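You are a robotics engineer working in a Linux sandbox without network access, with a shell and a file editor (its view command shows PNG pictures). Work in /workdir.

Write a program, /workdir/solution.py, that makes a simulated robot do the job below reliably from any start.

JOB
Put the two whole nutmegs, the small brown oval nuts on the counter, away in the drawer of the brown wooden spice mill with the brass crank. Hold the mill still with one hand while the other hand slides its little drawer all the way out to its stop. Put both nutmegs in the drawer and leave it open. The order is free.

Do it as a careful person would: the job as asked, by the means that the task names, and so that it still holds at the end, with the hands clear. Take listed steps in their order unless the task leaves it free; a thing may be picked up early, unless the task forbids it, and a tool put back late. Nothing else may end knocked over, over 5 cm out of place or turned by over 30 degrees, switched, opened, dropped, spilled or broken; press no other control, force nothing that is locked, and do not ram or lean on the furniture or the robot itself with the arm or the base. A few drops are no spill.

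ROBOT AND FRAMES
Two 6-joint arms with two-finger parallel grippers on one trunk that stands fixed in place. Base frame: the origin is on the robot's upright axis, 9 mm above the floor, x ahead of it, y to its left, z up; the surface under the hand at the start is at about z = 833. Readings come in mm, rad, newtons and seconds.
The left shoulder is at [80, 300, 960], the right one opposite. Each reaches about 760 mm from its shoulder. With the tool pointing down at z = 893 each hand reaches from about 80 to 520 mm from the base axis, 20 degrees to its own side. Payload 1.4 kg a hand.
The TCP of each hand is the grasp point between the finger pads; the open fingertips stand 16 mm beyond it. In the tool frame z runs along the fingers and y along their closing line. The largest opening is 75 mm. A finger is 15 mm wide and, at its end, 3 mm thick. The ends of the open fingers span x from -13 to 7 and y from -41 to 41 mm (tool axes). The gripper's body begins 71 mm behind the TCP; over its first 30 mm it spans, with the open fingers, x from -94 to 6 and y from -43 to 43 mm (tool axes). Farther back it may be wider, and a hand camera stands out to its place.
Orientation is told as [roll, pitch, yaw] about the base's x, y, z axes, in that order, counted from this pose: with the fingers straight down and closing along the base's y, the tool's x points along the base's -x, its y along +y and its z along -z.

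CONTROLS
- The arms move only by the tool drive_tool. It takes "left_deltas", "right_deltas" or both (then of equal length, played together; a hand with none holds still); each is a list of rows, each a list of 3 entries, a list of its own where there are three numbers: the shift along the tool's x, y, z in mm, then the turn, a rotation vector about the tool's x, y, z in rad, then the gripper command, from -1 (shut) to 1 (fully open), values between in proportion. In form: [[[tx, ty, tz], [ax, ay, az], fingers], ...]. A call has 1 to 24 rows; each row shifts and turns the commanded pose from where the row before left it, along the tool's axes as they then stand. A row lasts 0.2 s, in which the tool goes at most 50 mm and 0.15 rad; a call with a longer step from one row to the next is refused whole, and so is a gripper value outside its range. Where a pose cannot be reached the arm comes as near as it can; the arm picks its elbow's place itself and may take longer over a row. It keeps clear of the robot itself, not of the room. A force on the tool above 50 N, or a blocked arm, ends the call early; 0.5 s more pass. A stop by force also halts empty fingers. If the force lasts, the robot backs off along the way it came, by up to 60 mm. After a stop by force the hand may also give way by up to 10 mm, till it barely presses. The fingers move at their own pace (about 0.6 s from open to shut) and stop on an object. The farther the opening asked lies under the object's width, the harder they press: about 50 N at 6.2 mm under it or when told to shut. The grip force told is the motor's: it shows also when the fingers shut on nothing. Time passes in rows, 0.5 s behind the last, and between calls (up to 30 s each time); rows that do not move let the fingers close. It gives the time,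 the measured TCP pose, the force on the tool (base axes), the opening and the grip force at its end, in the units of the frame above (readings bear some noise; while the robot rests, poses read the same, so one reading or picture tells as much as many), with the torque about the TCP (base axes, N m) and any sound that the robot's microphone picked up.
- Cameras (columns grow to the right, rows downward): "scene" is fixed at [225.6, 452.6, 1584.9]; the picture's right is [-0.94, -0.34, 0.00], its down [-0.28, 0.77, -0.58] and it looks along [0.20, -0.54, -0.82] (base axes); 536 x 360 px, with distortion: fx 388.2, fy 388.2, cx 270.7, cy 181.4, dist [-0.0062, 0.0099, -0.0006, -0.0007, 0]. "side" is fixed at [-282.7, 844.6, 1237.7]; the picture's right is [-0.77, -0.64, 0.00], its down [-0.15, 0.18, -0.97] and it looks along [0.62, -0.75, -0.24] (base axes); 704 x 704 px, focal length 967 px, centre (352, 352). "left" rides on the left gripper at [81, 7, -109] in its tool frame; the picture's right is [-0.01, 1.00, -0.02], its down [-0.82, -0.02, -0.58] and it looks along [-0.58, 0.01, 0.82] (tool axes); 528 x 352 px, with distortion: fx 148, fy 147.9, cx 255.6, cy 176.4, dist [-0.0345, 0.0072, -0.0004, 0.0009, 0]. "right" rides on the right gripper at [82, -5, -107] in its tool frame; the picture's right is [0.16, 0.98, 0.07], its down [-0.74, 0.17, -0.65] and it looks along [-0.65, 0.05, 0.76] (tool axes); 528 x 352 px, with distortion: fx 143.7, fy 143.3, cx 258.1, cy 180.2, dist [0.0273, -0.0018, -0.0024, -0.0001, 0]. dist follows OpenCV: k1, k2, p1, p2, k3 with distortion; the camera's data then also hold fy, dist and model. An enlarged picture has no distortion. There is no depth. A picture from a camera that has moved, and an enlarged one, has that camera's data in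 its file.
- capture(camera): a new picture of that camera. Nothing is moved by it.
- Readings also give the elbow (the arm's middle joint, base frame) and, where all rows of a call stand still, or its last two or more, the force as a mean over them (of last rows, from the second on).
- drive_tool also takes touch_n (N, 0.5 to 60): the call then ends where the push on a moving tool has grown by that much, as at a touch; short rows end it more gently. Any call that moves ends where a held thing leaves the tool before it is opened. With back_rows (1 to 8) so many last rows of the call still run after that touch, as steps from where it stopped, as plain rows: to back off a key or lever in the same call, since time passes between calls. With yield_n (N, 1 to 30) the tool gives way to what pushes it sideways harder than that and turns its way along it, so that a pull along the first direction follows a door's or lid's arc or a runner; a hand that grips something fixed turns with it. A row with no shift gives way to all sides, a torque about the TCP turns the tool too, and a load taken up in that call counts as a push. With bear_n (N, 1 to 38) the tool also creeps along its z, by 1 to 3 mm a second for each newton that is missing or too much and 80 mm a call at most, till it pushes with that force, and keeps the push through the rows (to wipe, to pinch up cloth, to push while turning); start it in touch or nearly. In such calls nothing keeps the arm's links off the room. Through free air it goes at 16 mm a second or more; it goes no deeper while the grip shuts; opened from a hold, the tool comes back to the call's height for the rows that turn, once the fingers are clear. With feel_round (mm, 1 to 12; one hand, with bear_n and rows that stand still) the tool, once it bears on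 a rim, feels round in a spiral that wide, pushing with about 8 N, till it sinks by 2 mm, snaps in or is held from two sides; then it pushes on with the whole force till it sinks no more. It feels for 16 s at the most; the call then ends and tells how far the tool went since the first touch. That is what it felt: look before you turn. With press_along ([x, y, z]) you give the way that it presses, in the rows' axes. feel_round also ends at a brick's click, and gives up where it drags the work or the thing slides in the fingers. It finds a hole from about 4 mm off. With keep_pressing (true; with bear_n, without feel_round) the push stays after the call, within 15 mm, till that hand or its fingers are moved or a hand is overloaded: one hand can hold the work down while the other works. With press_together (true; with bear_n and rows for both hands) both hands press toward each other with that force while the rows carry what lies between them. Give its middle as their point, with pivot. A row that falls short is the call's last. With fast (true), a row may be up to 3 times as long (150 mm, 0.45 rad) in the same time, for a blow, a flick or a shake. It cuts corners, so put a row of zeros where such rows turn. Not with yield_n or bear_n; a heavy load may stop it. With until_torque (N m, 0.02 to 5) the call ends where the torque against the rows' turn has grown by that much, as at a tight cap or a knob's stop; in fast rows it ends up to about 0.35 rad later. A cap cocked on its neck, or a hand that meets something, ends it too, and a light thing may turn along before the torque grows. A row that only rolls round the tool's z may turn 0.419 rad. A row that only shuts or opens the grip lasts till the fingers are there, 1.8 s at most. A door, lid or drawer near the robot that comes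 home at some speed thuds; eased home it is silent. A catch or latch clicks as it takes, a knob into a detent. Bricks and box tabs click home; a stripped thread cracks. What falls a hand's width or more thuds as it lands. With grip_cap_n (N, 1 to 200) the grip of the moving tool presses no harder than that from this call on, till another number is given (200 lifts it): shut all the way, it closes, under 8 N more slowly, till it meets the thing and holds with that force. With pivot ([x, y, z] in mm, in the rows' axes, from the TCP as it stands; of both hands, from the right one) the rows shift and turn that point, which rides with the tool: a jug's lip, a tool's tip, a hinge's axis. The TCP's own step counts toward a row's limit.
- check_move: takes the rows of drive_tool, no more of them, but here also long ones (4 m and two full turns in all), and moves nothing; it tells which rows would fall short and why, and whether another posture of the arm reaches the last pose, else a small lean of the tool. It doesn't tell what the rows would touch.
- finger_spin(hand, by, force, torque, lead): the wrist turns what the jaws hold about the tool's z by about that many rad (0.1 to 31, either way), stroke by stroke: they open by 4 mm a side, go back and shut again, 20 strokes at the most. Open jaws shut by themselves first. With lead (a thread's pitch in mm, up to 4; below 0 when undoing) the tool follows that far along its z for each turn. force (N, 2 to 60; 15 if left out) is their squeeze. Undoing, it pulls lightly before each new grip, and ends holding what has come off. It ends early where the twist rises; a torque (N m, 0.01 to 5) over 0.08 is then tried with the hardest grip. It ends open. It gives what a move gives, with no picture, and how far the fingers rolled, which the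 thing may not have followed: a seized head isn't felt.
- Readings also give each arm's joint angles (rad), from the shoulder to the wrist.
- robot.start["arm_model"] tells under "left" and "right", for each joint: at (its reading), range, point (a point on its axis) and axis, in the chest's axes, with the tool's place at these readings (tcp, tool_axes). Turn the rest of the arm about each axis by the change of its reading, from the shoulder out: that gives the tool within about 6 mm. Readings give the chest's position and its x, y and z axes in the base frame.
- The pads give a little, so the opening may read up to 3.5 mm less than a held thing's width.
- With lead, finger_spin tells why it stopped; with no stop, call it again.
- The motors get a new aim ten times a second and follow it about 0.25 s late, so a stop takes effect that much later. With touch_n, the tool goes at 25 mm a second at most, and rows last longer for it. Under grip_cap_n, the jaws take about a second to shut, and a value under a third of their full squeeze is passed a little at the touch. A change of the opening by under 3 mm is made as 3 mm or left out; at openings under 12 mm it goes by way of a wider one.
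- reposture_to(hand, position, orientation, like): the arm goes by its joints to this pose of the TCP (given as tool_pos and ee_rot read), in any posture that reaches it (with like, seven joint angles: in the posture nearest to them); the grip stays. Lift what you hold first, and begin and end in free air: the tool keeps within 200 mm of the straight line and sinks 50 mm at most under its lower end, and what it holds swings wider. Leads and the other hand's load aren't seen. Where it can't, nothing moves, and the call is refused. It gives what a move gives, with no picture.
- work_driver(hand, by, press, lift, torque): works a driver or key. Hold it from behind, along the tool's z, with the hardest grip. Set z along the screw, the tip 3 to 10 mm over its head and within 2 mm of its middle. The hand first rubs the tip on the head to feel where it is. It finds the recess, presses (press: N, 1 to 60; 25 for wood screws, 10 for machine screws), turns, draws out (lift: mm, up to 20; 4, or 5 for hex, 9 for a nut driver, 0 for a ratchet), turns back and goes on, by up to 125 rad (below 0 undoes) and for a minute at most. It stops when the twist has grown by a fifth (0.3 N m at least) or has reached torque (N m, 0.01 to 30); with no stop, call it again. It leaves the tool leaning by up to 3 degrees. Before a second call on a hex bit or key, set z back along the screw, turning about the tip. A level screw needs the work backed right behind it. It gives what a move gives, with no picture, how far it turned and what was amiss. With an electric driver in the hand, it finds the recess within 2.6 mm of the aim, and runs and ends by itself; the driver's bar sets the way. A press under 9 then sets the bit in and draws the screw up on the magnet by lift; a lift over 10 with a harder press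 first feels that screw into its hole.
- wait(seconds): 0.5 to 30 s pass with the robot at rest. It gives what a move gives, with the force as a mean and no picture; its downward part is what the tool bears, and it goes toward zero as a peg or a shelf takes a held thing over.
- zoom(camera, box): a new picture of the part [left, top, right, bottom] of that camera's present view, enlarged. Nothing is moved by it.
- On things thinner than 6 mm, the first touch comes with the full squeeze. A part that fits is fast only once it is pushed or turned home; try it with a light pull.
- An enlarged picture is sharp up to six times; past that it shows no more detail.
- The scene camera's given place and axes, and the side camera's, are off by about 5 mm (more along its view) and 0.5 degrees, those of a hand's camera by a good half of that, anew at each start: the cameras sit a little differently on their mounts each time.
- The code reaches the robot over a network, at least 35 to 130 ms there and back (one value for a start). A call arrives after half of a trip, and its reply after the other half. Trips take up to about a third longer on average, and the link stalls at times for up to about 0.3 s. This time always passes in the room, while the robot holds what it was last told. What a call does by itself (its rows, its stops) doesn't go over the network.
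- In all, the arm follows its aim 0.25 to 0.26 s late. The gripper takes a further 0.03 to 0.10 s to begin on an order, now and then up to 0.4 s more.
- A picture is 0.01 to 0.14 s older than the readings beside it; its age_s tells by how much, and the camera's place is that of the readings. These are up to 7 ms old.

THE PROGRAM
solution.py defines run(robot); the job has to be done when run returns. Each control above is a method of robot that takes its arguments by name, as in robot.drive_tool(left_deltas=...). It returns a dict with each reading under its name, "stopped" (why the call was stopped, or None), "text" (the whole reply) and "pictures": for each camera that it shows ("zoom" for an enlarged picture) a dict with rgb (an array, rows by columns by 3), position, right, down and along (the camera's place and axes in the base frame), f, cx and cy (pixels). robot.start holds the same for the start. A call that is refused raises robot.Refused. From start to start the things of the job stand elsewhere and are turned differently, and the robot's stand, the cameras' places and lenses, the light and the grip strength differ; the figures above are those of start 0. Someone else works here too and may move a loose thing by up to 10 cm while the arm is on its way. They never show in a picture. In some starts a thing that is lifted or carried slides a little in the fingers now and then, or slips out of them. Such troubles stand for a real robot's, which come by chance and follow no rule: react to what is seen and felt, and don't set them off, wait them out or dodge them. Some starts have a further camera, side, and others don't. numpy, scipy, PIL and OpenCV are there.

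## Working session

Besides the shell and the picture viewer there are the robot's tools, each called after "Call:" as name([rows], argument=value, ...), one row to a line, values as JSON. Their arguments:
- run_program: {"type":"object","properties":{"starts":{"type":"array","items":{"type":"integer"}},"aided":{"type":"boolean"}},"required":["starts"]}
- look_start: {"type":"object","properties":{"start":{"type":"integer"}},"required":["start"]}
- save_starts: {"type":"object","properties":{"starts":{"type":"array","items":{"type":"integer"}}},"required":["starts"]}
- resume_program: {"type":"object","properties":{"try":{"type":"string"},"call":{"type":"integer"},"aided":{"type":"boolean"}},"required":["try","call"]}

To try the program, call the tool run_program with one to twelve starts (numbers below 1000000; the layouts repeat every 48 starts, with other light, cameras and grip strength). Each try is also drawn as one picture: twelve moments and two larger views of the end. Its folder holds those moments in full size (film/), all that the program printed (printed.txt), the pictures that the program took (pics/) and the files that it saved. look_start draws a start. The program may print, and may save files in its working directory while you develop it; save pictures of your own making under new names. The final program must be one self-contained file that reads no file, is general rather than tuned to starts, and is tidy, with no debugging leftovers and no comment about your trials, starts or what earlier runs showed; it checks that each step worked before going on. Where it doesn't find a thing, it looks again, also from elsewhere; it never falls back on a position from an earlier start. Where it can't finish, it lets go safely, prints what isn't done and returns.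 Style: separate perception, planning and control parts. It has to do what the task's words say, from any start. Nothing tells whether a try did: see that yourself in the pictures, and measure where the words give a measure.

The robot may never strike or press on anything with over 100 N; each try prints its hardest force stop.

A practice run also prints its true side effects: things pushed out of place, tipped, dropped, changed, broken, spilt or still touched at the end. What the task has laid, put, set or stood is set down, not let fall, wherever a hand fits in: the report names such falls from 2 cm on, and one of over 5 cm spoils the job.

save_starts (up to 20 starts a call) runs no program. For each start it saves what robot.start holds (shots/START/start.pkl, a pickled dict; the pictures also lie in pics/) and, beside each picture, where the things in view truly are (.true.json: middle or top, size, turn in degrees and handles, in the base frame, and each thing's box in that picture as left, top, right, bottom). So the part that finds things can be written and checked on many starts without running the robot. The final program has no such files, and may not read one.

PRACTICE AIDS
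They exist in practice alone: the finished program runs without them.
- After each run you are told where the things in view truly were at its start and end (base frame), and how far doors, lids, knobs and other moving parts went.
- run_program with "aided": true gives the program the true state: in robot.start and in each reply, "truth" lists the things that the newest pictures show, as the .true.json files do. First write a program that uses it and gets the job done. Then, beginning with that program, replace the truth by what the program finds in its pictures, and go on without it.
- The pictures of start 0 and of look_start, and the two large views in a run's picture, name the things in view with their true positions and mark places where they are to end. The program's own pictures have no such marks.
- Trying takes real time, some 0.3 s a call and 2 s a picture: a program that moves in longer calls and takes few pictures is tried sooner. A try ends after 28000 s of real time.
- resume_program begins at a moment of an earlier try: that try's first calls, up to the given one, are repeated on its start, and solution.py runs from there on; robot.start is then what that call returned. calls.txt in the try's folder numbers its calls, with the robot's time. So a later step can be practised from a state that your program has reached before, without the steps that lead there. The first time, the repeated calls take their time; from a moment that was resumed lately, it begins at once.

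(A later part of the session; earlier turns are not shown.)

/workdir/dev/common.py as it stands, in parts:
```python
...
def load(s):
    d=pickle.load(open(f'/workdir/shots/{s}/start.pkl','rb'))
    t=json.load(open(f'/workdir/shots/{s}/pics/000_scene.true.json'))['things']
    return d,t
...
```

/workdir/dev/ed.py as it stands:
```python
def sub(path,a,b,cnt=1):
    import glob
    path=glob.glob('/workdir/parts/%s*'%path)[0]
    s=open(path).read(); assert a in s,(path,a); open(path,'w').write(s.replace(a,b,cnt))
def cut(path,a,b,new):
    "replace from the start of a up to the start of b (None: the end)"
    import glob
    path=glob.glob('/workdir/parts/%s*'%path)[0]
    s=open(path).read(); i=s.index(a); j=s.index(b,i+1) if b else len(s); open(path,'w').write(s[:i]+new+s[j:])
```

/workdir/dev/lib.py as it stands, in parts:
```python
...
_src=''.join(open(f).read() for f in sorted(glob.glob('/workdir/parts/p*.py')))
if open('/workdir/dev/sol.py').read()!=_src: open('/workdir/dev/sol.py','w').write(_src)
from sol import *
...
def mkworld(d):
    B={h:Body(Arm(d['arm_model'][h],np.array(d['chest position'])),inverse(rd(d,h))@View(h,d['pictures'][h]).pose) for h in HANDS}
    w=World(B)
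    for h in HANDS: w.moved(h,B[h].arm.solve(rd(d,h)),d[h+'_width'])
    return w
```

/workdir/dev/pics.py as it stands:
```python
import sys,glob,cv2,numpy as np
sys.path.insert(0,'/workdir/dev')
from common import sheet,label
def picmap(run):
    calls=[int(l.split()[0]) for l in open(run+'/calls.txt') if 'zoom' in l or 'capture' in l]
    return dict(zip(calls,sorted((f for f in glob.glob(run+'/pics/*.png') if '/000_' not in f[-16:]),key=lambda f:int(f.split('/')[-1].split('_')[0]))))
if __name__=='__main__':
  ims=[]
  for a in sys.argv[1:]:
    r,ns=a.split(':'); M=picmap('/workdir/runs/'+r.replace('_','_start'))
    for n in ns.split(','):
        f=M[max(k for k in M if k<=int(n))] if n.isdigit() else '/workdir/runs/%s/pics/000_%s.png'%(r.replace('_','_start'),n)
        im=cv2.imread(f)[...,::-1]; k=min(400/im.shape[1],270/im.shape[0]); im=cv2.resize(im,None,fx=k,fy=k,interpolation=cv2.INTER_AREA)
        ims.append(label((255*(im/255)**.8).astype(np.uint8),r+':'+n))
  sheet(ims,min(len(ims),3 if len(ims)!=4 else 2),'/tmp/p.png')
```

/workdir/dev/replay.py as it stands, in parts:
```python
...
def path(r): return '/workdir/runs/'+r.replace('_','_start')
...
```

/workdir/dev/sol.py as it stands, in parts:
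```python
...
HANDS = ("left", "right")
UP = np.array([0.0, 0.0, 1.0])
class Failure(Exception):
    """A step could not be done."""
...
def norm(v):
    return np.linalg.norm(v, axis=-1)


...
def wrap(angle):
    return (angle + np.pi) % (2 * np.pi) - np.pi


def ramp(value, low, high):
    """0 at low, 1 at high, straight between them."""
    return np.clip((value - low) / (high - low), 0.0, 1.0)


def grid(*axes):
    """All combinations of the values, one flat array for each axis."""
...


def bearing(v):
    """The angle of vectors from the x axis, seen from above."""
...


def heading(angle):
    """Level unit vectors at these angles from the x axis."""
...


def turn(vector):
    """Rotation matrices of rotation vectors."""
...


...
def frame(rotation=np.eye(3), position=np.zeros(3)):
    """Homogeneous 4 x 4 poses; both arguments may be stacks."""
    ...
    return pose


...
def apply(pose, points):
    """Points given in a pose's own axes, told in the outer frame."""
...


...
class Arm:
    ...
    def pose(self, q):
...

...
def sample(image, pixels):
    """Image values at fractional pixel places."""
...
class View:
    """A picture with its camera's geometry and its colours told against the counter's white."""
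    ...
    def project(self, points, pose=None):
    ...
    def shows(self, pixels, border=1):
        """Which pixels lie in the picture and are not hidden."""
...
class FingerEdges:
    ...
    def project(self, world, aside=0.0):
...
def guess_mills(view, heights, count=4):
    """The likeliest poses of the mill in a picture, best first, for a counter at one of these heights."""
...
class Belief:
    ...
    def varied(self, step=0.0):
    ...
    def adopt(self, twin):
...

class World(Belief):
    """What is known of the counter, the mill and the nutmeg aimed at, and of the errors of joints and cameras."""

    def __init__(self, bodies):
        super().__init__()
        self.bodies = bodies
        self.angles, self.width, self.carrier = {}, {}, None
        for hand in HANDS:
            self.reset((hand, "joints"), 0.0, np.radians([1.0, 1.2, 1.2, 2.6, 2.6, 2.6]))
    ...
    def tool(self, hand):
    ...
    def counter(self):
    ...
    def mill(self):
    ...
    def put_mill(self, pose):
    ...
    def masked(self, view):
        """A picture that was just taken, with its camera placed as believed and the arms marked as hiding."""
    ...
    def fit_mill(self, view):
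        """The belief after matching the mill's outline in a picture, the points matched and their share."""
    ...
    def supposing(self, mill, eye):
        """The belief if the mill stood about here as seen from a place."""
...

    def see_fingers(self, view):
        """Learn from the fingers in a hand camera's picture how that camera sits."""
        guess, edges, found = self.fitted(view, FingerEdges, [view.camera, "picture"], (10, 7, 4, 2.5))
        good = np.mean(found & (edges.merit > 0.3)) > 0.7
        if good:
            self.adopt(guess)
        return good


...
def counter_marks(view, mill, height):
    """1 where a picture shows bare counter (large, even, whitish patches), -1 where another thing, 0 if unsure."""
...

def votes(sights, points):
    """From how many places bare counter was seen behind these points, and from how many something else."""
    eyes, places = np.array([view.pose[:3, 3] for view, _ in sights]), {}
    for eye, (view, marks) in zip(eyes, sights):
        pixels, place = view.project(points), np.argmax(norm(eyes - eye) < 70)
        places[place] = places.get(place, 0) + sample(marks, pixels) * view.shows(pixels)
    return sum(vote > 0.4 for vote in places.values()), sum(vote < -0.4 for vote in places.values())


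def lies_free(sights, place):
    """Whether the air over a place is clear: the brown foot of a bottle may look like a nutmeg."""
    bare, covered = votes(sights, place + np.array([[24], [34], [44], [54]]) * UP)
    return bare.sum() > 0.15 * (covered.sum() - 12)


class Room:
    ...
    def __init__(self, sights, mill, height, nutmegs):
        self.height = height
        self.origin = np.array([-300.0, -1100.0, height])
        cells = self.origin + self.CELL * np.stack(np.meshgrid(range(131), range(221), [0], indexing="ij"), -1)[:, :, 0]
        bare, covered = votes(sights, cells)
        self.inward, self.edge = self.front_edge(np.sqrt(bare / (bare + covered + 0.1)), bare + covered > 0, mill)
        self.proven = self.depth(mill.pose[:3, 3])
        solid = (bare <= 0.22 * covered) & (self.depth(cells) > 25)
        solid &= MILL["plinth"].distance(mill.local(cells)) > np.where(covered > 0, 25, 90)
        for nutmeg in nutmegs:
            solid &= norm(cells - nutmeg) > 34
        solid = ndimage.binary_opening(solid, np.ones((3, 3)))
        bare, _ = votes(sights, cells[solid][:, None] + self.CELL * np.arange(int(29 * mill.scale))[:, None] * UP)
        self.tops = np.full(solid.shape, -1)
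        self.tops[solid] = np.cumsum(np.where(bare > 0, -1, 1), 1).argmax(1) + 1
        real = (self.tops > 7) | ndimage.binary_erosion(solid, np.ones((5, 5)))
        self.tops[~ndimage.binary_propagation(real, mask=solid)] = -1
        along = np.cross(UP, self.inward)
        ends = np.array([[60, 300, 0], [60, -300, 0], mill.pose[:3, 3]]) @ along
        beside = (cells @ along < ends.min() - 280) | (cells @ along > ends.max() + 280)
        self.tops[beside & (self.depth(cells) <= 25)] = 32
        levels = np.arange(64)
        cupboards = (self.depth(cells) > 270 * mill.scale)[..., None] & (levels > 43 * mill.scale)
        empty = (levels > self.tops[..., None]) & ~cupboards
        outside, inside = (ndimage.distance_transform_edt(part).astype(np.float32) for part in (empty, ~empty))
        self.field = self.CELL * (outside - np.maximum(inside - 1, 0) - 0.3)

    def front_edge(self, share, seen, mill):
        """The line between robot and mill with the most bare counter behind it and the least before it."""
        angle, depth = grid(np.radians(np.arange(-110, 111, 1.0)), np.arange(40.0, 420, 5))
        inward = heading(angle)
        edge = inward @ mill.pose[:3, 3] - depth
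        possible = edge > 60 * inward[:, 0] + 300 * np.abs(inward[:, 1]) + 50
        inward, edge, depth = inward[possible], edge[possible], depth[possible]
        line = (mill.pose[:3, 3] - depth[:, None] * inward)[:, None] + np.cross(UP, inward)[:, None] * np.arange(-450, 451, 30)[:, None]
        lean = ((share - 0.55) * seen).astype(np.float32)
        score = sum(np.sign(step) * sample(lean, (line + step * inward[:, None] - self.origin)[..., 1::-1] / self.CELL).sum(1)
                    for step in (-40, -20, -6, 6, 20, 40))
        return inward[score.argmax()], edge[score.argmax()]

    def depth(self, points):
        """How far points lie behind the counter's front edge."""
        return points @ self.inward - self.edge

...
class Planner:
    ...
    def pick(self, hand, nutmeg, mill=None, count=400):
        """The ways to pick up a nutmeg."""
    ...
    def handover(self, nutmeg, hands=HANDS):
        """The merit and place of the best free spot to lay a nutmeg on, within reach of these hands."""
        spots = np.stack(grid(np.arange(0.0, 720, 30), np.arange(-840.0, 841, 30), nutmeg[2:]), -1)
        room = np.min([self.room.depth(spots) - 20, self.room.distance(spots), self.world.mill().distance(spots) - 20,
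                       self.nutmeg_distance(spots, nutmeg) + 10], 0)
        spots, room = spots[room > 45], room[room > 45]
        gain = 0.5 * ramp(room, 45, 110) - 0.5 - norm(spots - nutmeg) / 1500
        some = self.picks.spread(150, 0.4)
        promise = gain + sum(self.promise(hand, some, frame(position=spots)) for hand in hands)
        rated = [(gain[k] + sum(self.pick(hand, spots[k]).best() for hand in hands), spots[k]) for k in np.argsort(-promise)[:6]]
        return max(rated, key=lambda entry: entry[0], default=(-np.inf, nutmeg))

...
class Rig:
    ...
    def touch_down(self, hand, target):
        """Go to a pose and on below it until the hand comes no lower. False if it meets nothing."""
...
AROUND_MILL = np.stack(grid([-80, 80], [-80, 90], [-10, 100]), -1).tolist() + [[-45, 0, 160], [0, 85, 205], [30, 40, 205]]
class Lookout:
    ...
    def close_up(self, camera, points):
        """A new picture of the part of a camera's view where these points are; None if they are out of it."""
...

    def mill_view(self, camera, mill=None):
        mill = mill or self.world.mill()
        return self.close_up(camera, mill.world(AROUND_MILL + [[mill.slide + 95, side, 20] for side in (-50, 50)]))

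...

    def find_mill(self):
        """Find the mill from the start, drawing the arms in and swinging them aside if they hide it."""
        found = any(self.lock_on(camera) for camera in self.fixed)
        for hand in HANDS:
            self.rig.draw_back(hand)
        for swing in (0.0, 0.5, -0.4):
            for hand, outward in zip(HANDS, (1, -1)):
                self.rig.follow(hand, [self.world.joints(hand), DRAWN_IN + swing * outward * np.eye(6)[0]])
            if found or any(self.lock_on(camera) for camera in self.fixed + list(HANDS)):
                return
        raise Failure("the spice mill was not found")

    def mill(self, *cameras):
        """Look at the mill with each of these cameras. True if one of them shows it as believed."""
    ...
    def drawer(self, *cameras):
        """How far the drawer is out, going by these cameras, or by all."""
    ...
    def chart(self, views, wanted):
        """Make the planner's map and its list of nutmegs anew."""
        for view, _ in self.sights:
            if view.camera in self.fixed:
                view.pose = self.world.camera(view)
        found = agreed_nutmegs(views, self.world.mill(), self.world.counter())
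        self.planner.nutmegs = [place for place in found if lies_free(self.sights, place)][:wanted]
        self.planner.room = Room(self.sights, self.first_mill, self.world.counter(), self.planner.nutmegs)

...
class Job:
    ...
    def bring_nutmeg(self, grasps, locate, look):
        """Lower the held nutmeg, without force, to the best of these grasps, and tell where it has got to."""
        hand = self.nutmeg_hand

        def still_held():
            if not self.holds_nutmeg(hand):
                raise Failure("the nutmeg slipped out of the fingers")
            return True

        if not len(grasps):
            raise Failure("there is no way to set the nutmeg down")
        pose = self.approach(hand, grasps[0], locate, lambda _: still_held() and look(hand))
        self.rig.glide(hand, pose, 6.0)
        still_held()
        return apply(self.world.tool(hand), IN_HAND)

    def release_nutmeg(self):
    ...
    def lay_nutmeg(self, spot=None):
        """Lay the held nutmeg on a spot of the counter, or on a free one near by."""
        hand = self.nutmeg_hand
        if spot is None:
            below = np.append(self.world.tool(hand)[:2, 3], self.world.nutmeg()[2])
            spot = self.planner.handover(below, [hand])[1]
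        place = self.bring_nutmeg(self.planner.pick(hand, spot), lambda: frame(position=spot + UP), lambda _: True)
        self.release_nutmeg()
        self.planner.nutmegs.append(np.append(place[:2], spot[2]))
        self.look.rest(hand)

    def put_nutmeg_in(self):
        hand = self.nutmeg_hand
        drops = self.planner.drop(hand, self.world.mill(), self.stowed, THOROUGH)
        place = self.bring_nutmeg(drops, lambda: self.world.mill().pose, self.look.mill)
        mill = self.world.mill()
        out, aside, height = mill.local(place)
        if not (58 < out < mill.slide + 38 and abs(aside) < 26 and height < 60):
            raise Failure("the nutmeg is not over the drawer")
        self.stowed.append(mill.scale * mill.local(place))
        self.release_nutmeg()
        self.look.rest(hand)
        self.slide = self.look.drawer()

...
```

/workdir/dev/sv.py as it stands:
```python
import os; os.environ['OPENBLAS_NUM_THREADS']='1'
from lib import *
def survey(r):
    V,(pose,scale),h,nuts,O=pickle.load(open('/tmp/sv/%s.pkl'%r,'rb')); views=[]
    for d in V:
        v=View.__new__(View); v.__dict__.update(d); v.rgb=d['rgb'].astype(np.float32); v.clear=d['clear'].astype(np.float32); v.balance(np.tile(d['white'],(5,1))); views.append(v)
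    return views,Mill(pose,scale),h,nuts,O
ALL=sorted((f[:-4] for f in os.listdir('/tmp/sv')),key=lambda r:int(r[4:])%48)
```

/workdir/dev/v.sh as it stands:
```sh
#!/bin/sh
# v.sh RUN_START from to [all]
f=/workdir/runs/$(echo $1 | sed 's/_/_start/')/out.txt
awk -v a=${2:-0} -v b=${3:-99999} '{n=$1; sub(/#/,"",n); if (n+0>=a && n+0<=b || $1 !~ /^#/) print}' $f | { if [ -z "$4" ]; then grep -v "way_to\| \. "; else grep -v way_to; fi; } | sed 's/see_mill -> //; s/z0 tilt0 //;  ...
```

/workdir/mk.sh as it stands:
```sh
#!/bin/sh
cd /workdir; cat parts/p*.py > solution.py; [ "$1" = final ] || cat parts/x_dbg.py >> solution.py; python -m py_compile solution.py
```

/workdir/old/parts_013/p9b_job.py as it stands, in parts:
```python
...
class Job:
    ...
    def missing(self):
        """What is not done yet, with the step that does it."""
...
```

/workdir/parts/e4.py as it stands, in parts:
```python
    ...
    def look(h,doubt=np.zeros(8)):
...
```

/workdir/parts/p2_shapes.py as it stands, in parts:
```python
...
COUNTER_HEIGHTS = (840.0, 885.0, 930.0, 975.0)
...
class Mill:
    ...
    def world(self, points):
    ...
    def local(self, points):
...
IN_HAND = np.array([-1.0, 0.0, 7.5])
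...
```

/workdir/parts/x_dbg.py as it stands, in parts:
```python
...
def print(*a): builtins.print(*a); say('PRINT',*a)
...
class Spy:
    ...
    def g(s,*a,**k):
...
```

View /tmp/p.png

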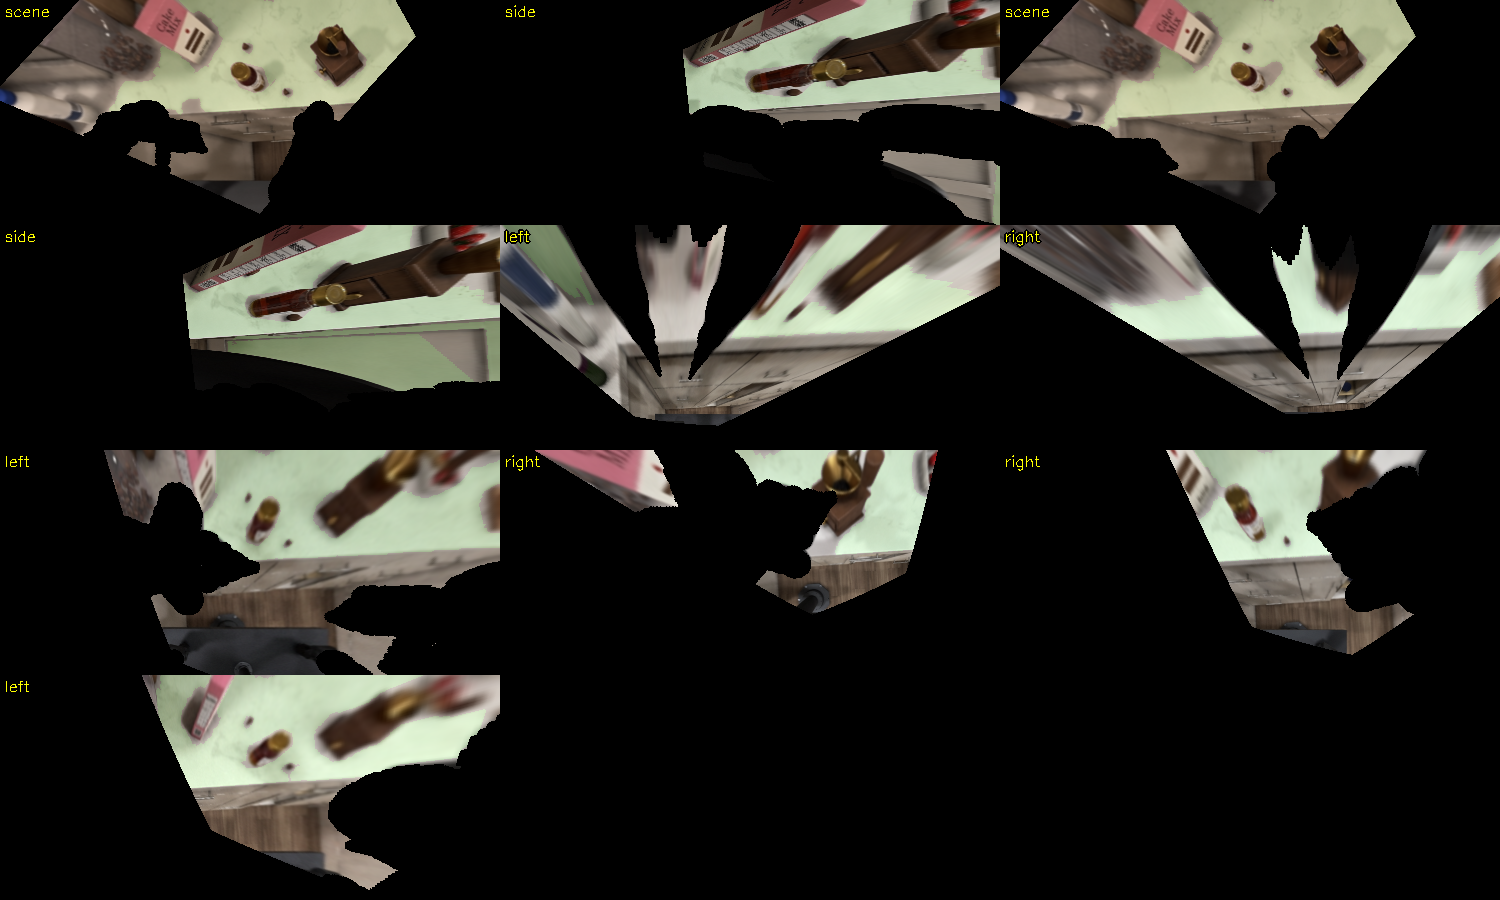

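```bash
cd /workdir && cat > dev/t_e3.py <<'EOF'
from sv import *
def fe(lean,mill):
    origin=np.array([-300.,-1100,0])
    angle, depth = grid(np.radians(np.arange(-110, 111, 1.0)), np.arange(40.0, 420, 5))
    inward = heading(angle); edge = inward @ mill.pose[:3, 3] - depth
    possible = edge > 60 * inward[:, 0] + 300 * np.abs(inward[:, 1]) + 50
    inward, edge, depth,angle = inward[possible], edge[possible], depth[possible],angle[possible]
    line = (mill.pose[:3, 3] - depth[:, None] * inward)[:, None] + np.cross(UP, inward)[:, None] * np.arange(-450, 451, 30)[:, None]
    score = sum(np.sign(step) * sample(lean.astype(np.float32), (line + step * inward[:, None] - origin)[..., 1::-1] / 10).sum(1) for step in (-40, -20, -6, 6, 20, 40))
    k=score.argmax(); far=(abs(depth-depth[k])+300*abs(angle-angle[k]))>70
    return '%4.0f %3.0f (%.2f)'%(np.degrees(angle[k]),depth[k],score[far].max()/score[k])
for r in sys.argv[1:] or ALL:
    views,m,h,nuts,O=survey(r); S=[(v,counter_marks(v,m,h)) for v in views]
    cells=np.array([-300.,-1100,h])+10*np.stack(np.meshgrid(range(131),range(221),[0],indexing='ij'),-1)[:,:,0]
    b,c=votes(S,cells); b2,c2=votes([(v,np.where(k>0,1,-1).astype(np.float32)) for v,k in S],cells)
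    print('L%d'%(int(r[4:])%48),r,fe((np.sqrt(b/(b+c+.1))-.55)*(b+c>0),m),'|',fe(b2-c2,m),'|',fe((b2-.6*c2)/np.sqrt(b2+c2+1),m),flush=True)
EOF
python -c "
import sys; sys.path.insert(0,'dev')
from sv import ALL; print(*ALL)" | xargs -n 38 -P 2 python dev/t_e3.py | sort -V
```

```text
L0 013_48    0 180 (0.37) |    0 180 (0.37) |    0 180 (0.37)
L1 014_97   -2 170 (0.53) |   -2 170 (0.50) |   -2 165 (0.45)
L2 016_98    2 125 (0.37) |    2 125 (0.40) |    2 125 (0.38)
L3 016_99   46 235 (0.76) |   46 235 (0.60) |   46 235 (0.59)
L3 019_28803   46 240 (0.54) |   46 240 (0.63) |   46 240 (0.61)
L3 020_147   46 235 (0.43) |   47 235 (0.41) |   46 235 (0.42)
L4 014_100   -2 260 (0.39) |   -2 260 (0.51) |   -2 260 (0.47)
L5 014_101    4  70 (0.53) |    4  70 (0.39) |    4  70 (0.41)
L6 013_54   44  75 (0.40) |   45  75 (0.67) |   45  75 (0.66)
L7 016_103    3  95 (0.36) |    3  95 (0.40) |    3  95 (0.39)
L7 019_4807    3  85 (0.46) |    3  85 (0.37) |    3  85 (0.37)
L8 016_104    1 160 (0.75) |    1 160 (0.44) |    1 160 (0.42)
L9 014_105  -51 190 (0.62) |  -51 190 (0.52) |  -51 190 (0.47)
L9 019_33609  -51 185 (0.72) |  -51 185 (0.60) |  -51 185 (0.58)
L10 014_106    0  70 (0.47) |    0  70 (0.52) |    0  70 (0.52)
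L11 014_107  -41 145 (0.63) |  -41 145 (0.50) |  -41 145 (0.48)
L11 019_38411  -40 140 (0.47) |  -41 140 (0.64) |  -41 140 (0.64)
L11 020_155  -40 145 (0.48) |  -42 145 (0.62) |  -41 140 (0.53)
L12 014_108   47 110 (0.42) |   47 110 (0.49) |   47 110 (0.45)
L13 014_109   -8  95 (0.75) |   -7  90 (0.53) |   -7  85 (0.49)
L14 016_110   96 185 (0.55) |   97 180 (0.46) |   97 180 (0.46)
L14 019_9614   97 195 (0.71) |   96 190 (0.54) |   97 190 (0.52)
L15 014_111   -2 240 (0.64) |   -2 240 (0.37) |   -2 240 (0.36)
L16 013_64    1 175 (0.44) |    1 175 (0.49) |    1 175 (0.46)
L16 019_24016    1 170 (0.55) |    1 170 (0.46) |    1 170 (0.43)
L17 016_113    0 135 (0.48) |   -1 135 (0.55) |   -1 135 (0.50)
L18 016_114   51 205 (0.52) |   51 205 (0.53) |   51 205 (0.50)
L18 019_14418   50 210 (0.48) |   51 205 (0.56) |   51 205 (0.51)
L19 016_115    2 165 (0.44) |    3 160 (0.43) |    3 160 (0.41)
L19 018_163    2 170 (0.42) |    2 165 (0.48) |    2 165 (0.42)
L19 020_211  -16 320 (0.95) |    3 160 (0.47) |    3 160 (0.44)
L20 016_116   50 220 (0.42) |   51 215 (0.47) |   51 215 (0.47)
L20 019_43220   50 215 (0.46) |   51 210 (0.53) |   51 210 (0.49)
L20 020_164   50 220 (0.37) |   50 220 (0.47) |   50 220 (0.43)
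L21 016_117    0 140 (0.48) |    0 140 (0.40) |    0 140 (0.38)
L22 016_118    3 195 (0.37) |    3 195 (0.45) |    3 195 (0.42)
L23 016_119   -4 115 (0.52) |   -4 115 (0.47) |   -4 115 (0.46)
L24 013_72    0 165 (0.59) |    0 165 (0.43) |    0 165 (0.44)
L25 017_121    3 100 (0.47) |    3 100 (0.41) |    3 100 (0.40)
L26 017_122    2 115 (0.44) |    2 115 (0.48) |    2 115 (0.47)
L27 017_123   49 145 (0.37) |   49 145 (0.45) |   49 145 (0.41)
L28 017_124   84  65 (0.49) |   84  65 (0.38) |   84  65 (0.37)
L28 019_48028   84  65 (0.57) |   84  60 (0.61) |   84  60 (0.60)
L28 020_172   83  70 (0.39) |   84  65 (0.34) |   84  65 (0.34)
L29 017_125   -5 190 (0.52) |   -4 185 (0.49) |   -4 185 (0.45)
L29 018_173   -4 185 (0.62) |   -5 185 (0.54) |   -5 185 (0.51)
L29 020_221   -6 200 (0.50) |   -6 190 (0.53) |   -6 190 (0.48)
L30 017_126    5  85 (0.42) |    5  85 (0.45) |    5  85 (0.43)
L31 017_127   -6 290 (0.39) |   -5 290 (0.49) |   -5 290 (0.50)
L32 017_128    0 110 (0.49) |   -1 110 (0.44) |   -1 110 (0.44)
L33 013_81    6  85 (0.58) |    6  85 (0.53) |    6  85 (0.53)
L33 014_129    6 100 (0.45) |    6  95 (0.43) |    6  95 (0.41)
L33 018_177    6 100 (0.42) |    6  95 (0.55) |    6  95 (0.53)
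L33 020_225    6  90 (0.66) |    6  90 (0.62) |    6  90 (0.60)
L34 017_130   -3 230 (0.61) |   -3 225 (0.42) |   -3 225 (0.40)
L35 018_131    0 115 (0.45) |    0 115 (0.43) |    0 115 (0.42)
L36 018_132   -3 130 (0.57) |   -3 130 (0.38) |   -3 125 (0.39)
L37 013_85  -39 175 (0.42) |  -39 175 (0.57) |  -39 175 (0.52)
L37 014_133  -39 175 (0.47) |  -39 175 (0.44) |  -39 170 (0.47)
L37 019_19237  -24 260 (0.97) |  -40 175 (0.60) |  -38 180 (0.54)
L37 020_181  -40 170 (0.76) |  -40 170 (0.54) |  -40 170 (0.55)
L38 017_134  -40 205 (0.45) |  -41 205 (0.43) |  -41 205 (0.41)
L39 018_135   -2  70 (0.57) |   -2  65 (0.48) |   -2  65 (0.46)
L39 020_183   -2  70 (0.46) |   -2  70 (0.45) |   -2  70 (0.41)
L40 017_136   95 200 (0.57) |   95 200 (0.47) |   95 200 (0.48)
L40 020_184   94 190 (0.46) |   95 185 (0.45) |   95 185 (0.43)
L41 018_137   55 340 (0.79) |   39 235 (0.57) |   39 235 (0.52)
L42 018_138   -1 115 (0.48) |   -1 115 (0.40) |   -1 115 (0.41)
L43 018_139   83 220 (0.42) |   83 220 (0.39) |   83 220 (0.39)
L43 020_187   83 215 (0.39) |   83 215 (0.50) |   83 215 (0.45)
L44 018_140    6 220 (0.46) |    6 220 (0.54) |    6 220 (0.52)
L45 017_141    6 175 (0.43) |    6 175 (0.52) |    6 175 (0.49)
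L46 018_142    2 225 (0.47) |    2 220 (0.43) |    2 220 (0.40)
L47 018_143  -40 250 (0.39) |  -40 250 (0.49) |  -40 250 (0.47)
L47 020_191  -40 255 (0.39) |  -40 250 (0.41) |  -40 250 (0.39)
```

```bash
cd /workdir && cat dev/ed.py && sed -n 75,168p parts/p2_shapes.py
```

```text
def sub(path,a,b,cnt=1):
    import glob
    path=glob.glob('/workdir/parts/%s*'%path)[0]
    s=open(path).read(); assert a in s,(path,a); open(path,'w').write(s.replace(a,b,cnt))
def cut(path,a,b,new):
    "replace from the start of a up to the start of b (None: the end)"
    import glob
    path=glob.glob('/workdir/parts/%s*'%path)[0]
    s=open(path).read(); i=s.index(a); j=s.index(b,i+1) if b else len(s); open(path,'w').write(s[:i]+new+s[j:])
@dataclass(frozen=True)
class Mill:
    """The mill's pose, its size against the nominal one, how far (nominal mm) its drawer is out, and its crank's angle."""
    pose: np.ndarray
    scale: float
    slide: float = 0.0
    crank: float = 0.0

    def world(self, points):
        return apply(self.pose, self.scale * np.asarray(points, float))

    def local(self, points):
        return (points - self.pose[:3, 3]) @ self.pose[:3, :3] / self.scale

    def seat(self, name):
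        """The pose of a part in the mill's own axes."""
        if name in CRANK:
            return frame(turn(self.crank * UP))
        return frame(position=[self.slide if name in DRAWER else 0.0, 0.0, 0.0])

    def distance(self, points, skip=()):
        """Distance (mm) of points from the mill; hopper and drawer are hollow."""
        local = self.local(points)
        nearest = Block((-70, -65, 0), (78 + self.slide, 78, 190), 0.0).distance(local)
        close = nearest < 70
        found = np.full(close.sum(), np.inf)
        for name, part in MILL.items():
            if name not in skip:
                within = apply(inverse(self.seat(name)), local[close])
                solid = part.distance(within)
                if name in HOLLOWS:
                    solid = np.maximum(solid, -HOLLOWS[name].distance(within))
                found = np.minimum(found, solid)
        nearest[close] = found
        return nearest * self.scale

    def bulk(self):
        """Centres, in the axes of its pose, and radii of balls that stand for the mill."""
        spheres = self.scale * np.array(balls([-42, 0, 42], [-42, 0, 42], [18, 66], 24.0) + balls(0, 0, 118, 46.0)
                                        + balls(0, 65, 172, 20.0) + balls(40 + self.slide, [-24, 24], 30, 22.0)
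                                        + balls(68 + self.slide, 0, 30, 12.0))
        return spheres[:, :3], spheres[:, 3]


def balls(xs, ys, zs, radius):
    return [(x, y, z, radius) for x in np.atleast_1d(xs) for y in np.atleast_1d(ys) for z in np.atleast_1d(zs)]


# Balls (x, y, z, radius) that fill a finger (y from its pad), the rest of the hand, and the wrist link.
FINGER = np.array(balls([-4, 4], 2, 14, 2.0) + balls([-11, -4, 4], 2.5, 6, 2.5) + balls([-19, -8, 3], 3, -3, 3.0)
                  + balls([-28, -13, 2], 4.5, -13, 4.5) + balls([-38, -19, 0], 7.5, -24, 6.0)
                  + balls([-55, -37, -19, -2], 10.5, -37, 8.0) + balls([-84, -64, -44, -24, -4], 13.5, -54, 11.0)
                  + balls(3.5, 3, 1.5, 3.0) + balls(2.5, 4, -8, 4.0) + balls(1, 6, -18.5, 5.5))
PALM = np.array(balls([-83, -57, -31, -5], [-32, -11, 11, 32], -75, 13.0) + balls(-82, 0, -96, 16.0)
                + balls(-44, 0, [-105, -135, -165], 31.0) + balls([0, 20, 40, 60], 0, -122, 9.0))
WRIST = np.array(balls([-45, -62], 0, 0, 35.0) + balls(-42, 0, -35, 32.0) + balls(0, [-20, 20], [-74, -48], 34.0))
CAMERA_BALL = 2 * len(FINGER) + len(PALM)
FULL_OPENING = 75.0
FINGERTIP = 16.0
DRAWN_IN = np.array([0.0, -0.45, 1.72, 1.62, 0.0, 0.0])
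# The outline of a finger's pad, and where a nutmeg sits between the pads.
PAD = [(-94.0, 0, -60), (-20, 0, 0), (-6, 0, 16), (6, 0, 16), (6, 0, -60)]
IN_HAND = np.array([-1.0, 0.0, 7.5])
# The inner and the outer edge of a finger as its camera sees them.
FINGER_LINES = ([(-2, -0.5, 15), (-14, 0.1, 7), (-32, 1.6, -10), (-50, 3.6, -25)],
                [(6, 3.0, 13), (6, 5.0, 2), (6, 6.7, -9), (6, 13.4, -26), (6, 20.8, -43)])


class Body:
    """The shape of one arm with its hand and camera, as balls."""

    def __init__(self, arm, camera):
        self.arm = arm
        self.camera = camera
        self.palm = np.vstack([PALM, [*apply(camera, [0, 0, -12]), 12.0]])

    def hand(self, width):
        """Centres, in the tool's axes, and radii of the hand's balls; the fingers come first."""
        finger = FINGER + [0, width / 2, 0, 0]
        both = np.vstack([finger, finger * [1, -1, 1, 1], self.palm])
        return both[:, :3], both[:, 3]

    def balls(self, q, width):
        """Centres, in the base frame, and radii of all balls at these joint angles."""
        joints, wrist, tool = self.arm.chain(q)
        shoulder, elbow, end = (joints[..., k, None, :] for k in range(3))
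        side = heading(np.asarray(q)[..., 0, None] + np.pi / 2)
        knuckle = elbow + 58 * np.cross(unit(end - elbow), side) + 14 * unit(end - elbow)
        shares = np.linspace(0, 1, 7)[:-1, None]
        centres, radii = self.hand(width)
        return (np.concatenate([apply(tool, centres), apply(wrist, WRIST[:, :3]), knuckle + shares * (end - knuckle),
                                elbow + shares * (shoulder - elbow)], -2),
                np.concatenate([radii, WRIST[:, 3], [52, 44, 38, 36, 36, 36], [52, 42, 40, 40, 40, 40]]))
```

```bash
cd /workdir && cat > /tmp/e.py <<'EOF'
import sys; sys.path.insert(0,'/workdir/dev')
from ed import *
sub('p2','''    def seat(self, name):''','''    def facings(self):
        """This mill, and the three that differ from it by quarter turns."""
        return [replace(self, pose=self.pose @ frame(turn(k * np.pi / 2 * UP))) for k in range(4)]

    def seat(self, name):''')
sub('p4','''    def see_fingers(self, view):''','''    def fit_guess(self, view, mill):
        """The best match in a picture of a roughly placed mill, whichever of its sides is the front."""
        fits = []
        for _ in range(3):
            fits += [self.supposing(one, view.pose[:3, 3]).fit_mill(view) for one in mill.facings()]
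            mill = max(fits, key=quality)[0].mill()
        return max(fits, key=quality)

    def see_front(self, views):
        """Settle, from all these pictures together, which side of the mill has the drawer."""
        twins = [self.varied() for _ in range(4)]
        for twin, mill in zip(twins, self.mill().facings()):
            twin.put_mill(mill.pose)
        self.adopt(max(twins, key=lambda twin: sum(quality(twin.fit_mill(view)) for view in views)))

    def see_fingers(self, view):''')
sub('p4','''class World(Belief):''','''def quality(fit):
    _, count, share = fit
    return count * share


class World(Belief):''')
cut('p9a','    def mill_view(','    def find_mill','''    def mill_view(self, camera, mills=None):
        """A close-up of the mill, or of all these guesses of it."""
        return self.close_up(camera, np.vstack([mill.world(AROUND_MILL + [[mill.slide + 95, side, 20] for side in (-50, 50)])
                                                for mill in mills or [self.world.mill()]]))

    def lock_on(self, camera):
        """Search a camera's whole view for the mill. True if it was found."""
        view = self.rig.view(camera)
        for mill in guess_mills(view, [self.world.counter()] if self.world.counter() else COUNTER_HEIGHTS):
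            zoom = self.mill_view(camera, mill.facings())
            guess, count, share = self.world.fit_guess(zoom, mill) if zoom else (None, 0, 0.0)
            if count >= 110 and share > 0.66:
                self.world.adopt(guess)
                return True
        return False

''')
sub('p9a','''            if found or any(self.lock_on(camera) for camera in self.fixed + list(HANDS)):
                return
''','''            if found or any(self.lock_on(camera) for camera in self.fixed + list(HANDS)):
                views = [self.mill_view(camera, self.world.mill().facings()) for camera in self.lenses]
                self.world.see_front([view for view in views if view])
                return
''')
sub('p9a','''        self.planner.nutmegs = [place for place in found if lies_free(self.sights, place)][:wanted]
''','''        room = self.planner.room
        self.planner.nutmegs = [place for place in found
                                if lies_free(self.sights, place) and not (room and room.depth(place) < -10)][:wanted]
''')
cut('p5','def votes(','def lies_free','''def votes(sights, points, strict=False):
    """From how many places bare counter was seen behind these points, and from how many something else.

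    If strict, whatever is not surely bare counter counts as something else."""
    eyes, places = np.array([view.pose[:3, 3] for view, _ in sights]), {}
    for eye, (view, marks) in zip(eyes, sights):
        pixels, place = view.project(points), np.argmax(norm(eyes - eye) < 70)
        vote = np.sign(sample(marks, pixels) - 0.5) if strict else sample(marks, pixels)
        places[place] = places.get(place, 0) + vote * view.shows(pixels)
    return sum(vote > 0.4 for vote in places.values()), sum(vote < -0.4 for vote in places.values())


''')
sub('p5','''        bare, covered = votes(sights, cells)
        self.inward, self.edge = self.front_edge(np.sqrt(bare / (bare + covered + 0.1)), bare + covered > 0, mill)
        self.proven = self.depth(mill.pose[:3, 3])
''','''        bare, covered = votes(sights, cells, strict=True)
        self.evidence = ((bare - 0.6 * covered) / np.sqrt(bare + covered + 1)).astype(np.float32)
        self.inward, self.edge = self.front_edge(mill)
        self.proven = self.depth(mill.pose[:3, 3])
        bare, covered = votes(sights, cells)
''')
cut('p5','    def front_edge(','    def depth(','''    def bareness(self, points):
        """How surely the counter is bare under these points; below 0 where it is covered or missing."""
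        return sample(self.evidence, (points - self.origin)[..., 1::-1] / self.CELL)

    def front_edge(self, mill):
        """The line between robot and mill with the most bare counter behind it and the least before it."""
        angle, depth = grid(np.radians(np.arange(-110, 111, 1.0)), np.arange(40.0, 420, 5))
        inward = heading(angle)
        edge = inward @ mill.pose[:3, 3] - depth
        possible = edge > 60 * inward[:, 0] + 300 * np.abs(inward[:, 1]) + 50
        inward, edge, depth = inward[possible, None], edge[possible], depth[possible, None, None]
        line = mill.pose[:3, 3] - depth * inward + np.cross(UP, inward) * np.arange(-450, 451, 30)[:, None]
        score = sum(np.sign(step) * self.bareness(line + step * inward).sum(1) for step in (-40, -20, -6, 6, 20, 40))
        return inward[score.argmax(), 0], edge[score.argmax()]

''')
sub('p7','''        gain = 0.5 * ramp(room, 45, 110) - 0.5 - norm(spots - nutmeg) / 1500
''','''        gain = (0.5 * ramp(room, 45, 110) - 0.5 - norm(spots - nutmeg) / 1500 - ramp(self.room.bareness(spots), 1, 0)
                - sum(ramp(norm(spots - failed[:3, 3]), 90, 50) for failed in self.failed))
''')
sub('p9b','''        """Lower the held nutmeg, without force, to the best of these grasps, and tell where it has got to."""''','''        """Lower the held nutmeg, without force, to the best of these grasps."""''')
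sub('p9b','''        still_held()
        return apply(self.world.tool(hand), IN_HAND)
''','''        still_held()
''')
sub('p9b','''        place = self.bring_nutmeg(self.planner.pick(hand, spot), lambda: frame(position=spot + UP), lambda _: True)
        self.release_nutmeg()
        self.planner.nutmegs.append(np.append(place[:2], spot[2]))
''','''        self.bring_nutmeg(self.planner.pick(hand, spot), lambda: frame(position=spot + 3 * UP), lambda _: True)
        if not self.rig.touch_down(hand, self.world.tool(hand)):
            raise Failure("no counter is felt under the nutmeg")
        self.planner.nutmegs.append(np.append(apply(self.world.tool(hand), IN_HAND)[:2], spot[2]))
        self.release_nutmeg()
''')
sub('p9b','''        place = self.bring_nutmeg(drops, lambda: self.world.mill().pose, self.look.mill)
        mill = self.world.mill()
        out, aside, height = mill.local(place)
''','''        self.bring_nutmeg(drops, lambda: self.world.mill().pose, self.look.mill)
        mill, place = self.world.mill(), apply(self.world.tool(hand), IN_HAND)
        out, aside, height = mill.local(place)
''')
EOF
python /tmp/e.py && ./mk.sh && cat > dev/t_face.py <<'EOF'
from replay import *
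from lib import *
def things(r):
    T=r.get('truth',[]); return T['things'] if isinstance(T,dict) else T
for r in sys.argv[1:]:
    if not os.path.exists(path(r)+'/log.pkl'): continue
    log=pickle.load(open(path(r)+'/log.pkl','rb')); pics=picmap(path(r))
    d=log[0][2]; w=mkworld(d); T=[o for o in things(d) if o['name']=='spice mill']
    def pic(k):
        p=list(log[k][2]['pictures'].values())[0]; return {**p,'rgb':cv2.imread(pics[k])[...,::-1].copy()}
    v=w.masked(View('scene',pic(1))); z=w.masked(View('scene',pic(2)))
    m=guess_mills(v,COUNTER_HEIGHTS)[0]; t=time.time(); g,c,s=w.fit_guess(z,m); M=g.mill()
    print(r,c,'%.2f'%s,*(['%.0f %.0f'%(np.degrees(wrap(bearing(M.pose[:3,0])-np.radians(T[0]['yaw']-90))),g.counter()-T[0]['foot_top_z'][0])] if T else []),'%.1fs'%(time.time()-t),end=' | ',flush=True)
EOF
python -c "import sys; sys.path.insert(0,'dev'); import lib"; ls runs | grep -E '^0(1[46789]|20)_' | sed 's/_start/_/' | xargs -n 36 -P 2 python dev/t_face.py
```

```text
018_131 225 0.97 -1 -10 1.1s | 014_100 224 0.90 -0 0 1.1s | 018_132 261 0.94 -1 -5 1.1s | 014_101 266 0.97 1 1 1.1s | 018_135 224 0.96 1 -8 1.1s | 014_105 240 0.94 0 -5 1.1s | 018_137 191 0.95 1 4 1.1s | 014_106 237 0.91 0 -3 1.1s | 018_138 211 0.96 -0 -5 1.1s | 014_107 258 0.94 0 -5 1.1s | 018_139 244 0.95 1 -4 1.1s | 014_108 244 0.95 0 -7 1.1s | 018_140 239 0.97 0 -1 1.1s | 014_109 62 0.57 4 -88 0.9s | 018_142 242 0.98 -0 -7 1.0s | 014_111 257 0.94 1 2 1.1s | 018_143 216 0.93 1 -4 1.0s | 014_129 236 0.94 -0 -5 1.1s | 018_163 242 0.93 0 -9 1.0s | 014_133 235 0.96 0 -8 1.1s | 018_173 251 0.94 -1 -8 1.0s | 014_97 195 0.90 -1 4 1.0s | 018_177 236 0.95 -0 -5 1.0s | 016_103 257 0.98 0 -7 1.1s | 019_14418 257 0.96 1.1s | 016_104 265 0.94 1 -1 1.1s | 019_19237 222 0.91 1.1s | 016_110 264 0.93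 -0 -8 1.1s | 019_24016 259 0.97 1.1s | 016_113 208 0.92 -0 -6 1.0s | 019_28803 227 0.92 1.1s | 016_114 263 0.97 0 -4 1.1s | 019_33609 233 0.94 1.1s | 016_115 216 0.95 0 -7 1.1s | 019_38411 246 0.91 1.1s | 016_116 218 0.96 0 -9 1.1s | 019_43220 115 0.94 1.0s | 016_117 263 0.96 -1 -2 1.1s | 019_48028 257 0.97 1.1s | 016_118 283 0.96 -0 -6 1.2s | 019_4807 184 0.96 1.1s | 016_119 212 0.86 -1 -1 1.1s | 019_9614 250 0.95 1.1s | 016_98 250 0.96 0 1 1.1s | 020_147 247 0.89 0 -4 1.1s | 016_99 217 0.98 -0 -8 1.1s | 020_155 281 0.96 -0 -7 1.2s | 017_121 232 0.91 0 -4 1.1s | 020_164 197 0.93 -0 -6 1.1s | 017_122 269 0.93 -1 -7 1.1s | 020_172 257 0.91 0 -7 1.1s | 017_123 226 0.98 -0 -3 1.0s | 020_181 242 0.96 0 -7 1.1s | 017_124 258 0.96 -0 1 1.1s | 020_183 258 0.90 0 -5 1.1s | 017_125 256 0.98 -1 -11 1.1s | 020_184 237 0.96 0 -2 1.2s | 017_126 176 0.92 -0 0 1.1s | 020_187 256 0.96 1 -1 1.1s | 017_127 269 0.95 1 -3 1.1s | 020_191 231 0.97 0 -1 1.1s | 017_128 218 0.89 -1 -10 1.0s | 020_211 236 0.96 0 -9 1.1s | 017_130 233 0.94 -1 1 1.0s | 017_134 228 0.95 -0 -0 1.0s | 020_221 233 0.92 -1 -8 1.1s | 020_225 203 0.85 0 -10 1.0s | 017_136 254 0.95 0 1 1.1s | 017_141 247 0.93 0 -7 1.0s | 
```

```bash
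cd /workdir && for s in 184 191 221 187 181 164 172 155 147; do python dev/ev.py 020_$s; done
```

```text
020_184 L40: survey7 take35 LIFT45 down65 rel75 take80(mill@89 4mm +4°) LIFT91(crank 14) BACK105 rel111 survey119 take134 LIFT143 pull165(mill@165 6mm +1°, drawer 74) LIFT215 down236 rel247 pick252 set265(fall 12) pick280 set295(fall 14) take310 LIFT323 down341 rel353 | #104 Setback: stopped in row 9 (left hand): the held thing left the tool; the commanded pose is now the measured one. #366 END t 463.1 cpu 75
020_191 L47: survey7 take33 LIFT44 down66 pull74 BACK81 pull94(drawer 73) LIFT142 down165 rel173 pick178 set191(fall 15) pick208 set227(fall 2) take245(mill@253 2mm +2°) LIFT255 down275 rel283 | #80 Setback: the left hand does not see what it reaches for. #299 END t 405.8 cpu 64
020_221 L29: survey7 take33 pull43(mill@44 2mm +0°, drawer 67) rel108 pick113 set127(fall 16) pick144 BACK148 survey157 pick169 BACK192 survey202 BACK214 survey223 pick245(BOTTLE OF FISH SAUCE@250 22mm +1°) BACK266 survey276 pick288 set310(fall 9) | #147 Setback: the left hand does not see what it reaches for. #191 Setback: the nutmeg is not between the fingers. #213 Setback: no hand can take a nutmeg to the drawer. #265 Setback: the nutmeg is not between the fingers. #340 END t 445.7 cpu 81
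020_187 L43: survey7 take36(mill@46 4mm +3°) LIFT48 down66 rel75 take80 LIFT89 pull109(mill@118 4mm -1°, drawer 73) LIFT153 down170 rel179 pick184 set202(fall 12) pick217 set232(fall 2) take248 LIFT259 down279 rel287 | #300 END t 408.8 cpu 62
020_181 L37: survey7 take31 LIFT40 down61 rel70 take75 LIFT87 pull115(drawer 72, mill@126 10mm -2°) LIFT162 down189 rel198 pick203 set218(fall 10) pick233 set251(fall 2) take265(mill@272 2mm +2°) LIFT274 down294 rel304 | #317 END t 460.1 cpu 95
020_164 L20: survey7 take36(mill@44 1mm +2°) LIFT46 down67 rel75 take80 LIFT90 down110 pull119(drawer 73) LIFT167 down182 rel193 pick198 set212(fall 19) pick228 set250(fall 14) take267 LIFT278 down300 rel308 take313 LIFT323 down341 rel349 | #364 END t 479.0 cpu 76
020_172 L28: survey7 take36 LIFT47 down68 rel77 take82 LIFT91 pull110(mill@122 6mm +0°, drawer 74) LIFT156 down175 rel185 pick190 set207(fall 13) pick222 set237(fall 12) take252(mill@264 1mm -2°) LIFT266 down284 rel293 take298(mill@307 6mm +4°) LIFT309 down328 rel339 | #352 END t 466.7 cpu 66
020_155 L11: survey7 take36 LIFT48 down79 pull88(drawer 74) LIFT132 down165 rel178 pick184 set198(fall 30) pick213 set229(fall 28) | #256 END t 336.1 cpu 52
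020_147 L3: survey7 take37(mill@45 2mm +2°) LIFT47 down72 pull81(drawer 74) LIFT129 down147 rel158 pick163 set176(fall 2) pick192 set213(fall 2) take229 LIFT239 down262 rel272 | #287 END t 387.7 cpu 62
```

```bash
cd /workdir && dev/v.sh 020_184 79 112 all | cut -c1-200; python dev/pics.py 020_184:85,88,90,97,101,106
```

```text
 #79  l n19 t127 [212.5 337.1 1027.8] F [-0.4 0.8 -1.1] w 25.7 0 
#79 open_drawer 
 #79 opening -> l m-0.9 n2 d315 t-15 AIR 
 #79 take_mill 
 #79 approach left merit -0.9 z[0.8 0.2 -0.6] y[0.1 0.9 0.5]
 #80  l n14 t131 [361.4 658 1160.6] F [1.2 0.2 2.1] w 25.7 0 
 #81 left 194/0.90 [10.3 -1.6 -0] 
 #82  l n1 t132 [365 659 1159.9] F [-2.5 -3 -2.7] w 25.7 0 
 #82 0.8 mm 0.3 
 #83 left 197/0.92 [10.5 -2 0] 
 #84  l n6 t134 [366.7 671.1 1135.3] F [-0.4 -3 -0.9] w 25.7 0 
 #84 0.9 mm 0.3 
 #85 left 223/0.94 [10.5 -1.7 -0.2] 
 #86  l n7 t136 [366.9 684.6 1109.9] F [0.9 0.3 2.9] w 25.7 0 
 #87  l n1 t137 [367.7 684.1 1109.7] F [-1.4 -3.3 -1.5] w 25.7 0 
 #88  l n1 t138 [367.8 684.5 1109] F [-3.3 -3.8 -3.1] w 25.7 0 
 #88 2.0 mm 0.3 
 #89  l n3 t139 [367.6 686.1 1108.6] F [-2.1 -3.4 -0.2] w 6.2 58 
 #90 left 174/0.82 @366,734,-8 [12.3 -3.1 -0.2] yaw-1 
 #90 carry_mill 
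 #90 lift_mill 
 #91  l n24 t145 [371.4 690.4 1118.8] F [-1.3 -4 -14.3] w 6.2 59 
 #92  l n11 t147 [368.5 688 1162.1] F [-4.1 -7.6 -18.8] w 6.2 59 
 #93  l n2 t148 [367.4 687.8 1161.1] F [2.5 2.9 -6.8] w 6.2 58 
 #94  l n1 t149 [368.4 686.5 1154.1] F [-5.3 -10.2 -21.7] w 6.2 58 
 #94 0.8 mm 0.5 
 #95 left 176/0.83 z46 tilt0 [13 -2.5 3.3] yaw-1 (foot 1018 tilt 1) 
 #96 scene 202/0.96 z43 tilt1 [10.9 -3.3 0.4] (foot 1018 tilt 1) 
 #97 side 227/0.89 z42 tilt1 [9.8 -2.1 -0.5] (foot 1018 tilt 1) 
 #98  l n4 t152 [369.5 684.8 1159.3] F [-4 -7.9 -20.5] w 6.2 58 
 #98 2.5 mm 0.4 
 #99 left 174/0.82 z48 tilt0 @367,734,-9 [10.9 -2.8 0.6] yaw-1 
 #100 scene 197/0.97 z48 tilt0 [10.3 -2.8 0.6] 
 #101 side 235/0.91 z47 tilt0 [9.7 -2.2 0.1] 
 #102  l n10 t155 [357.1 626.1 1160.9] F [3.7 6.6 -4.3] w 6.2 59 
 #103  l n4 t156 [356.4 628.1 1158.1] F [-0.9 -2.3 -15.4] w 6.2 59 
 #103 2.4 mm 0.8 
 #104 ! l n9 t158 [353.3 572.6 1252.8] F [-1.3 1.1 1.1] w 0.0 45 stopped in row 9 (left hand): the held thing left the tool; the commanded pose is now the measured one
#104 PRINT Setback: stopped in row 9 (left hand): the held thing left the tool; the commanded pose is now the measured one.
#104 recover 
 #108 scene 178/0.78 @349,609,-29 [9.5 -1.5 -0.2] drawer 1/75 crank 15/360 
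 #109 side 256/0.86 [9.4 -1.5 -0.2] drawer 1/75 crank 15/360 
 #110 left 101/0.64 100/0.69 [9.6 -1.6 0] drawer 1/75 crank 15/360 
 #110 release_mill 
 #111  l n1 t163 [352.5 573.2 1253.1] F [-0.8 0.5 -0.4] w 0.0 44 
 #112  l n3 t164 [352.5 573.2 1253.1] F [-0.8 0.1 -0.1] w 26.1 0 
```

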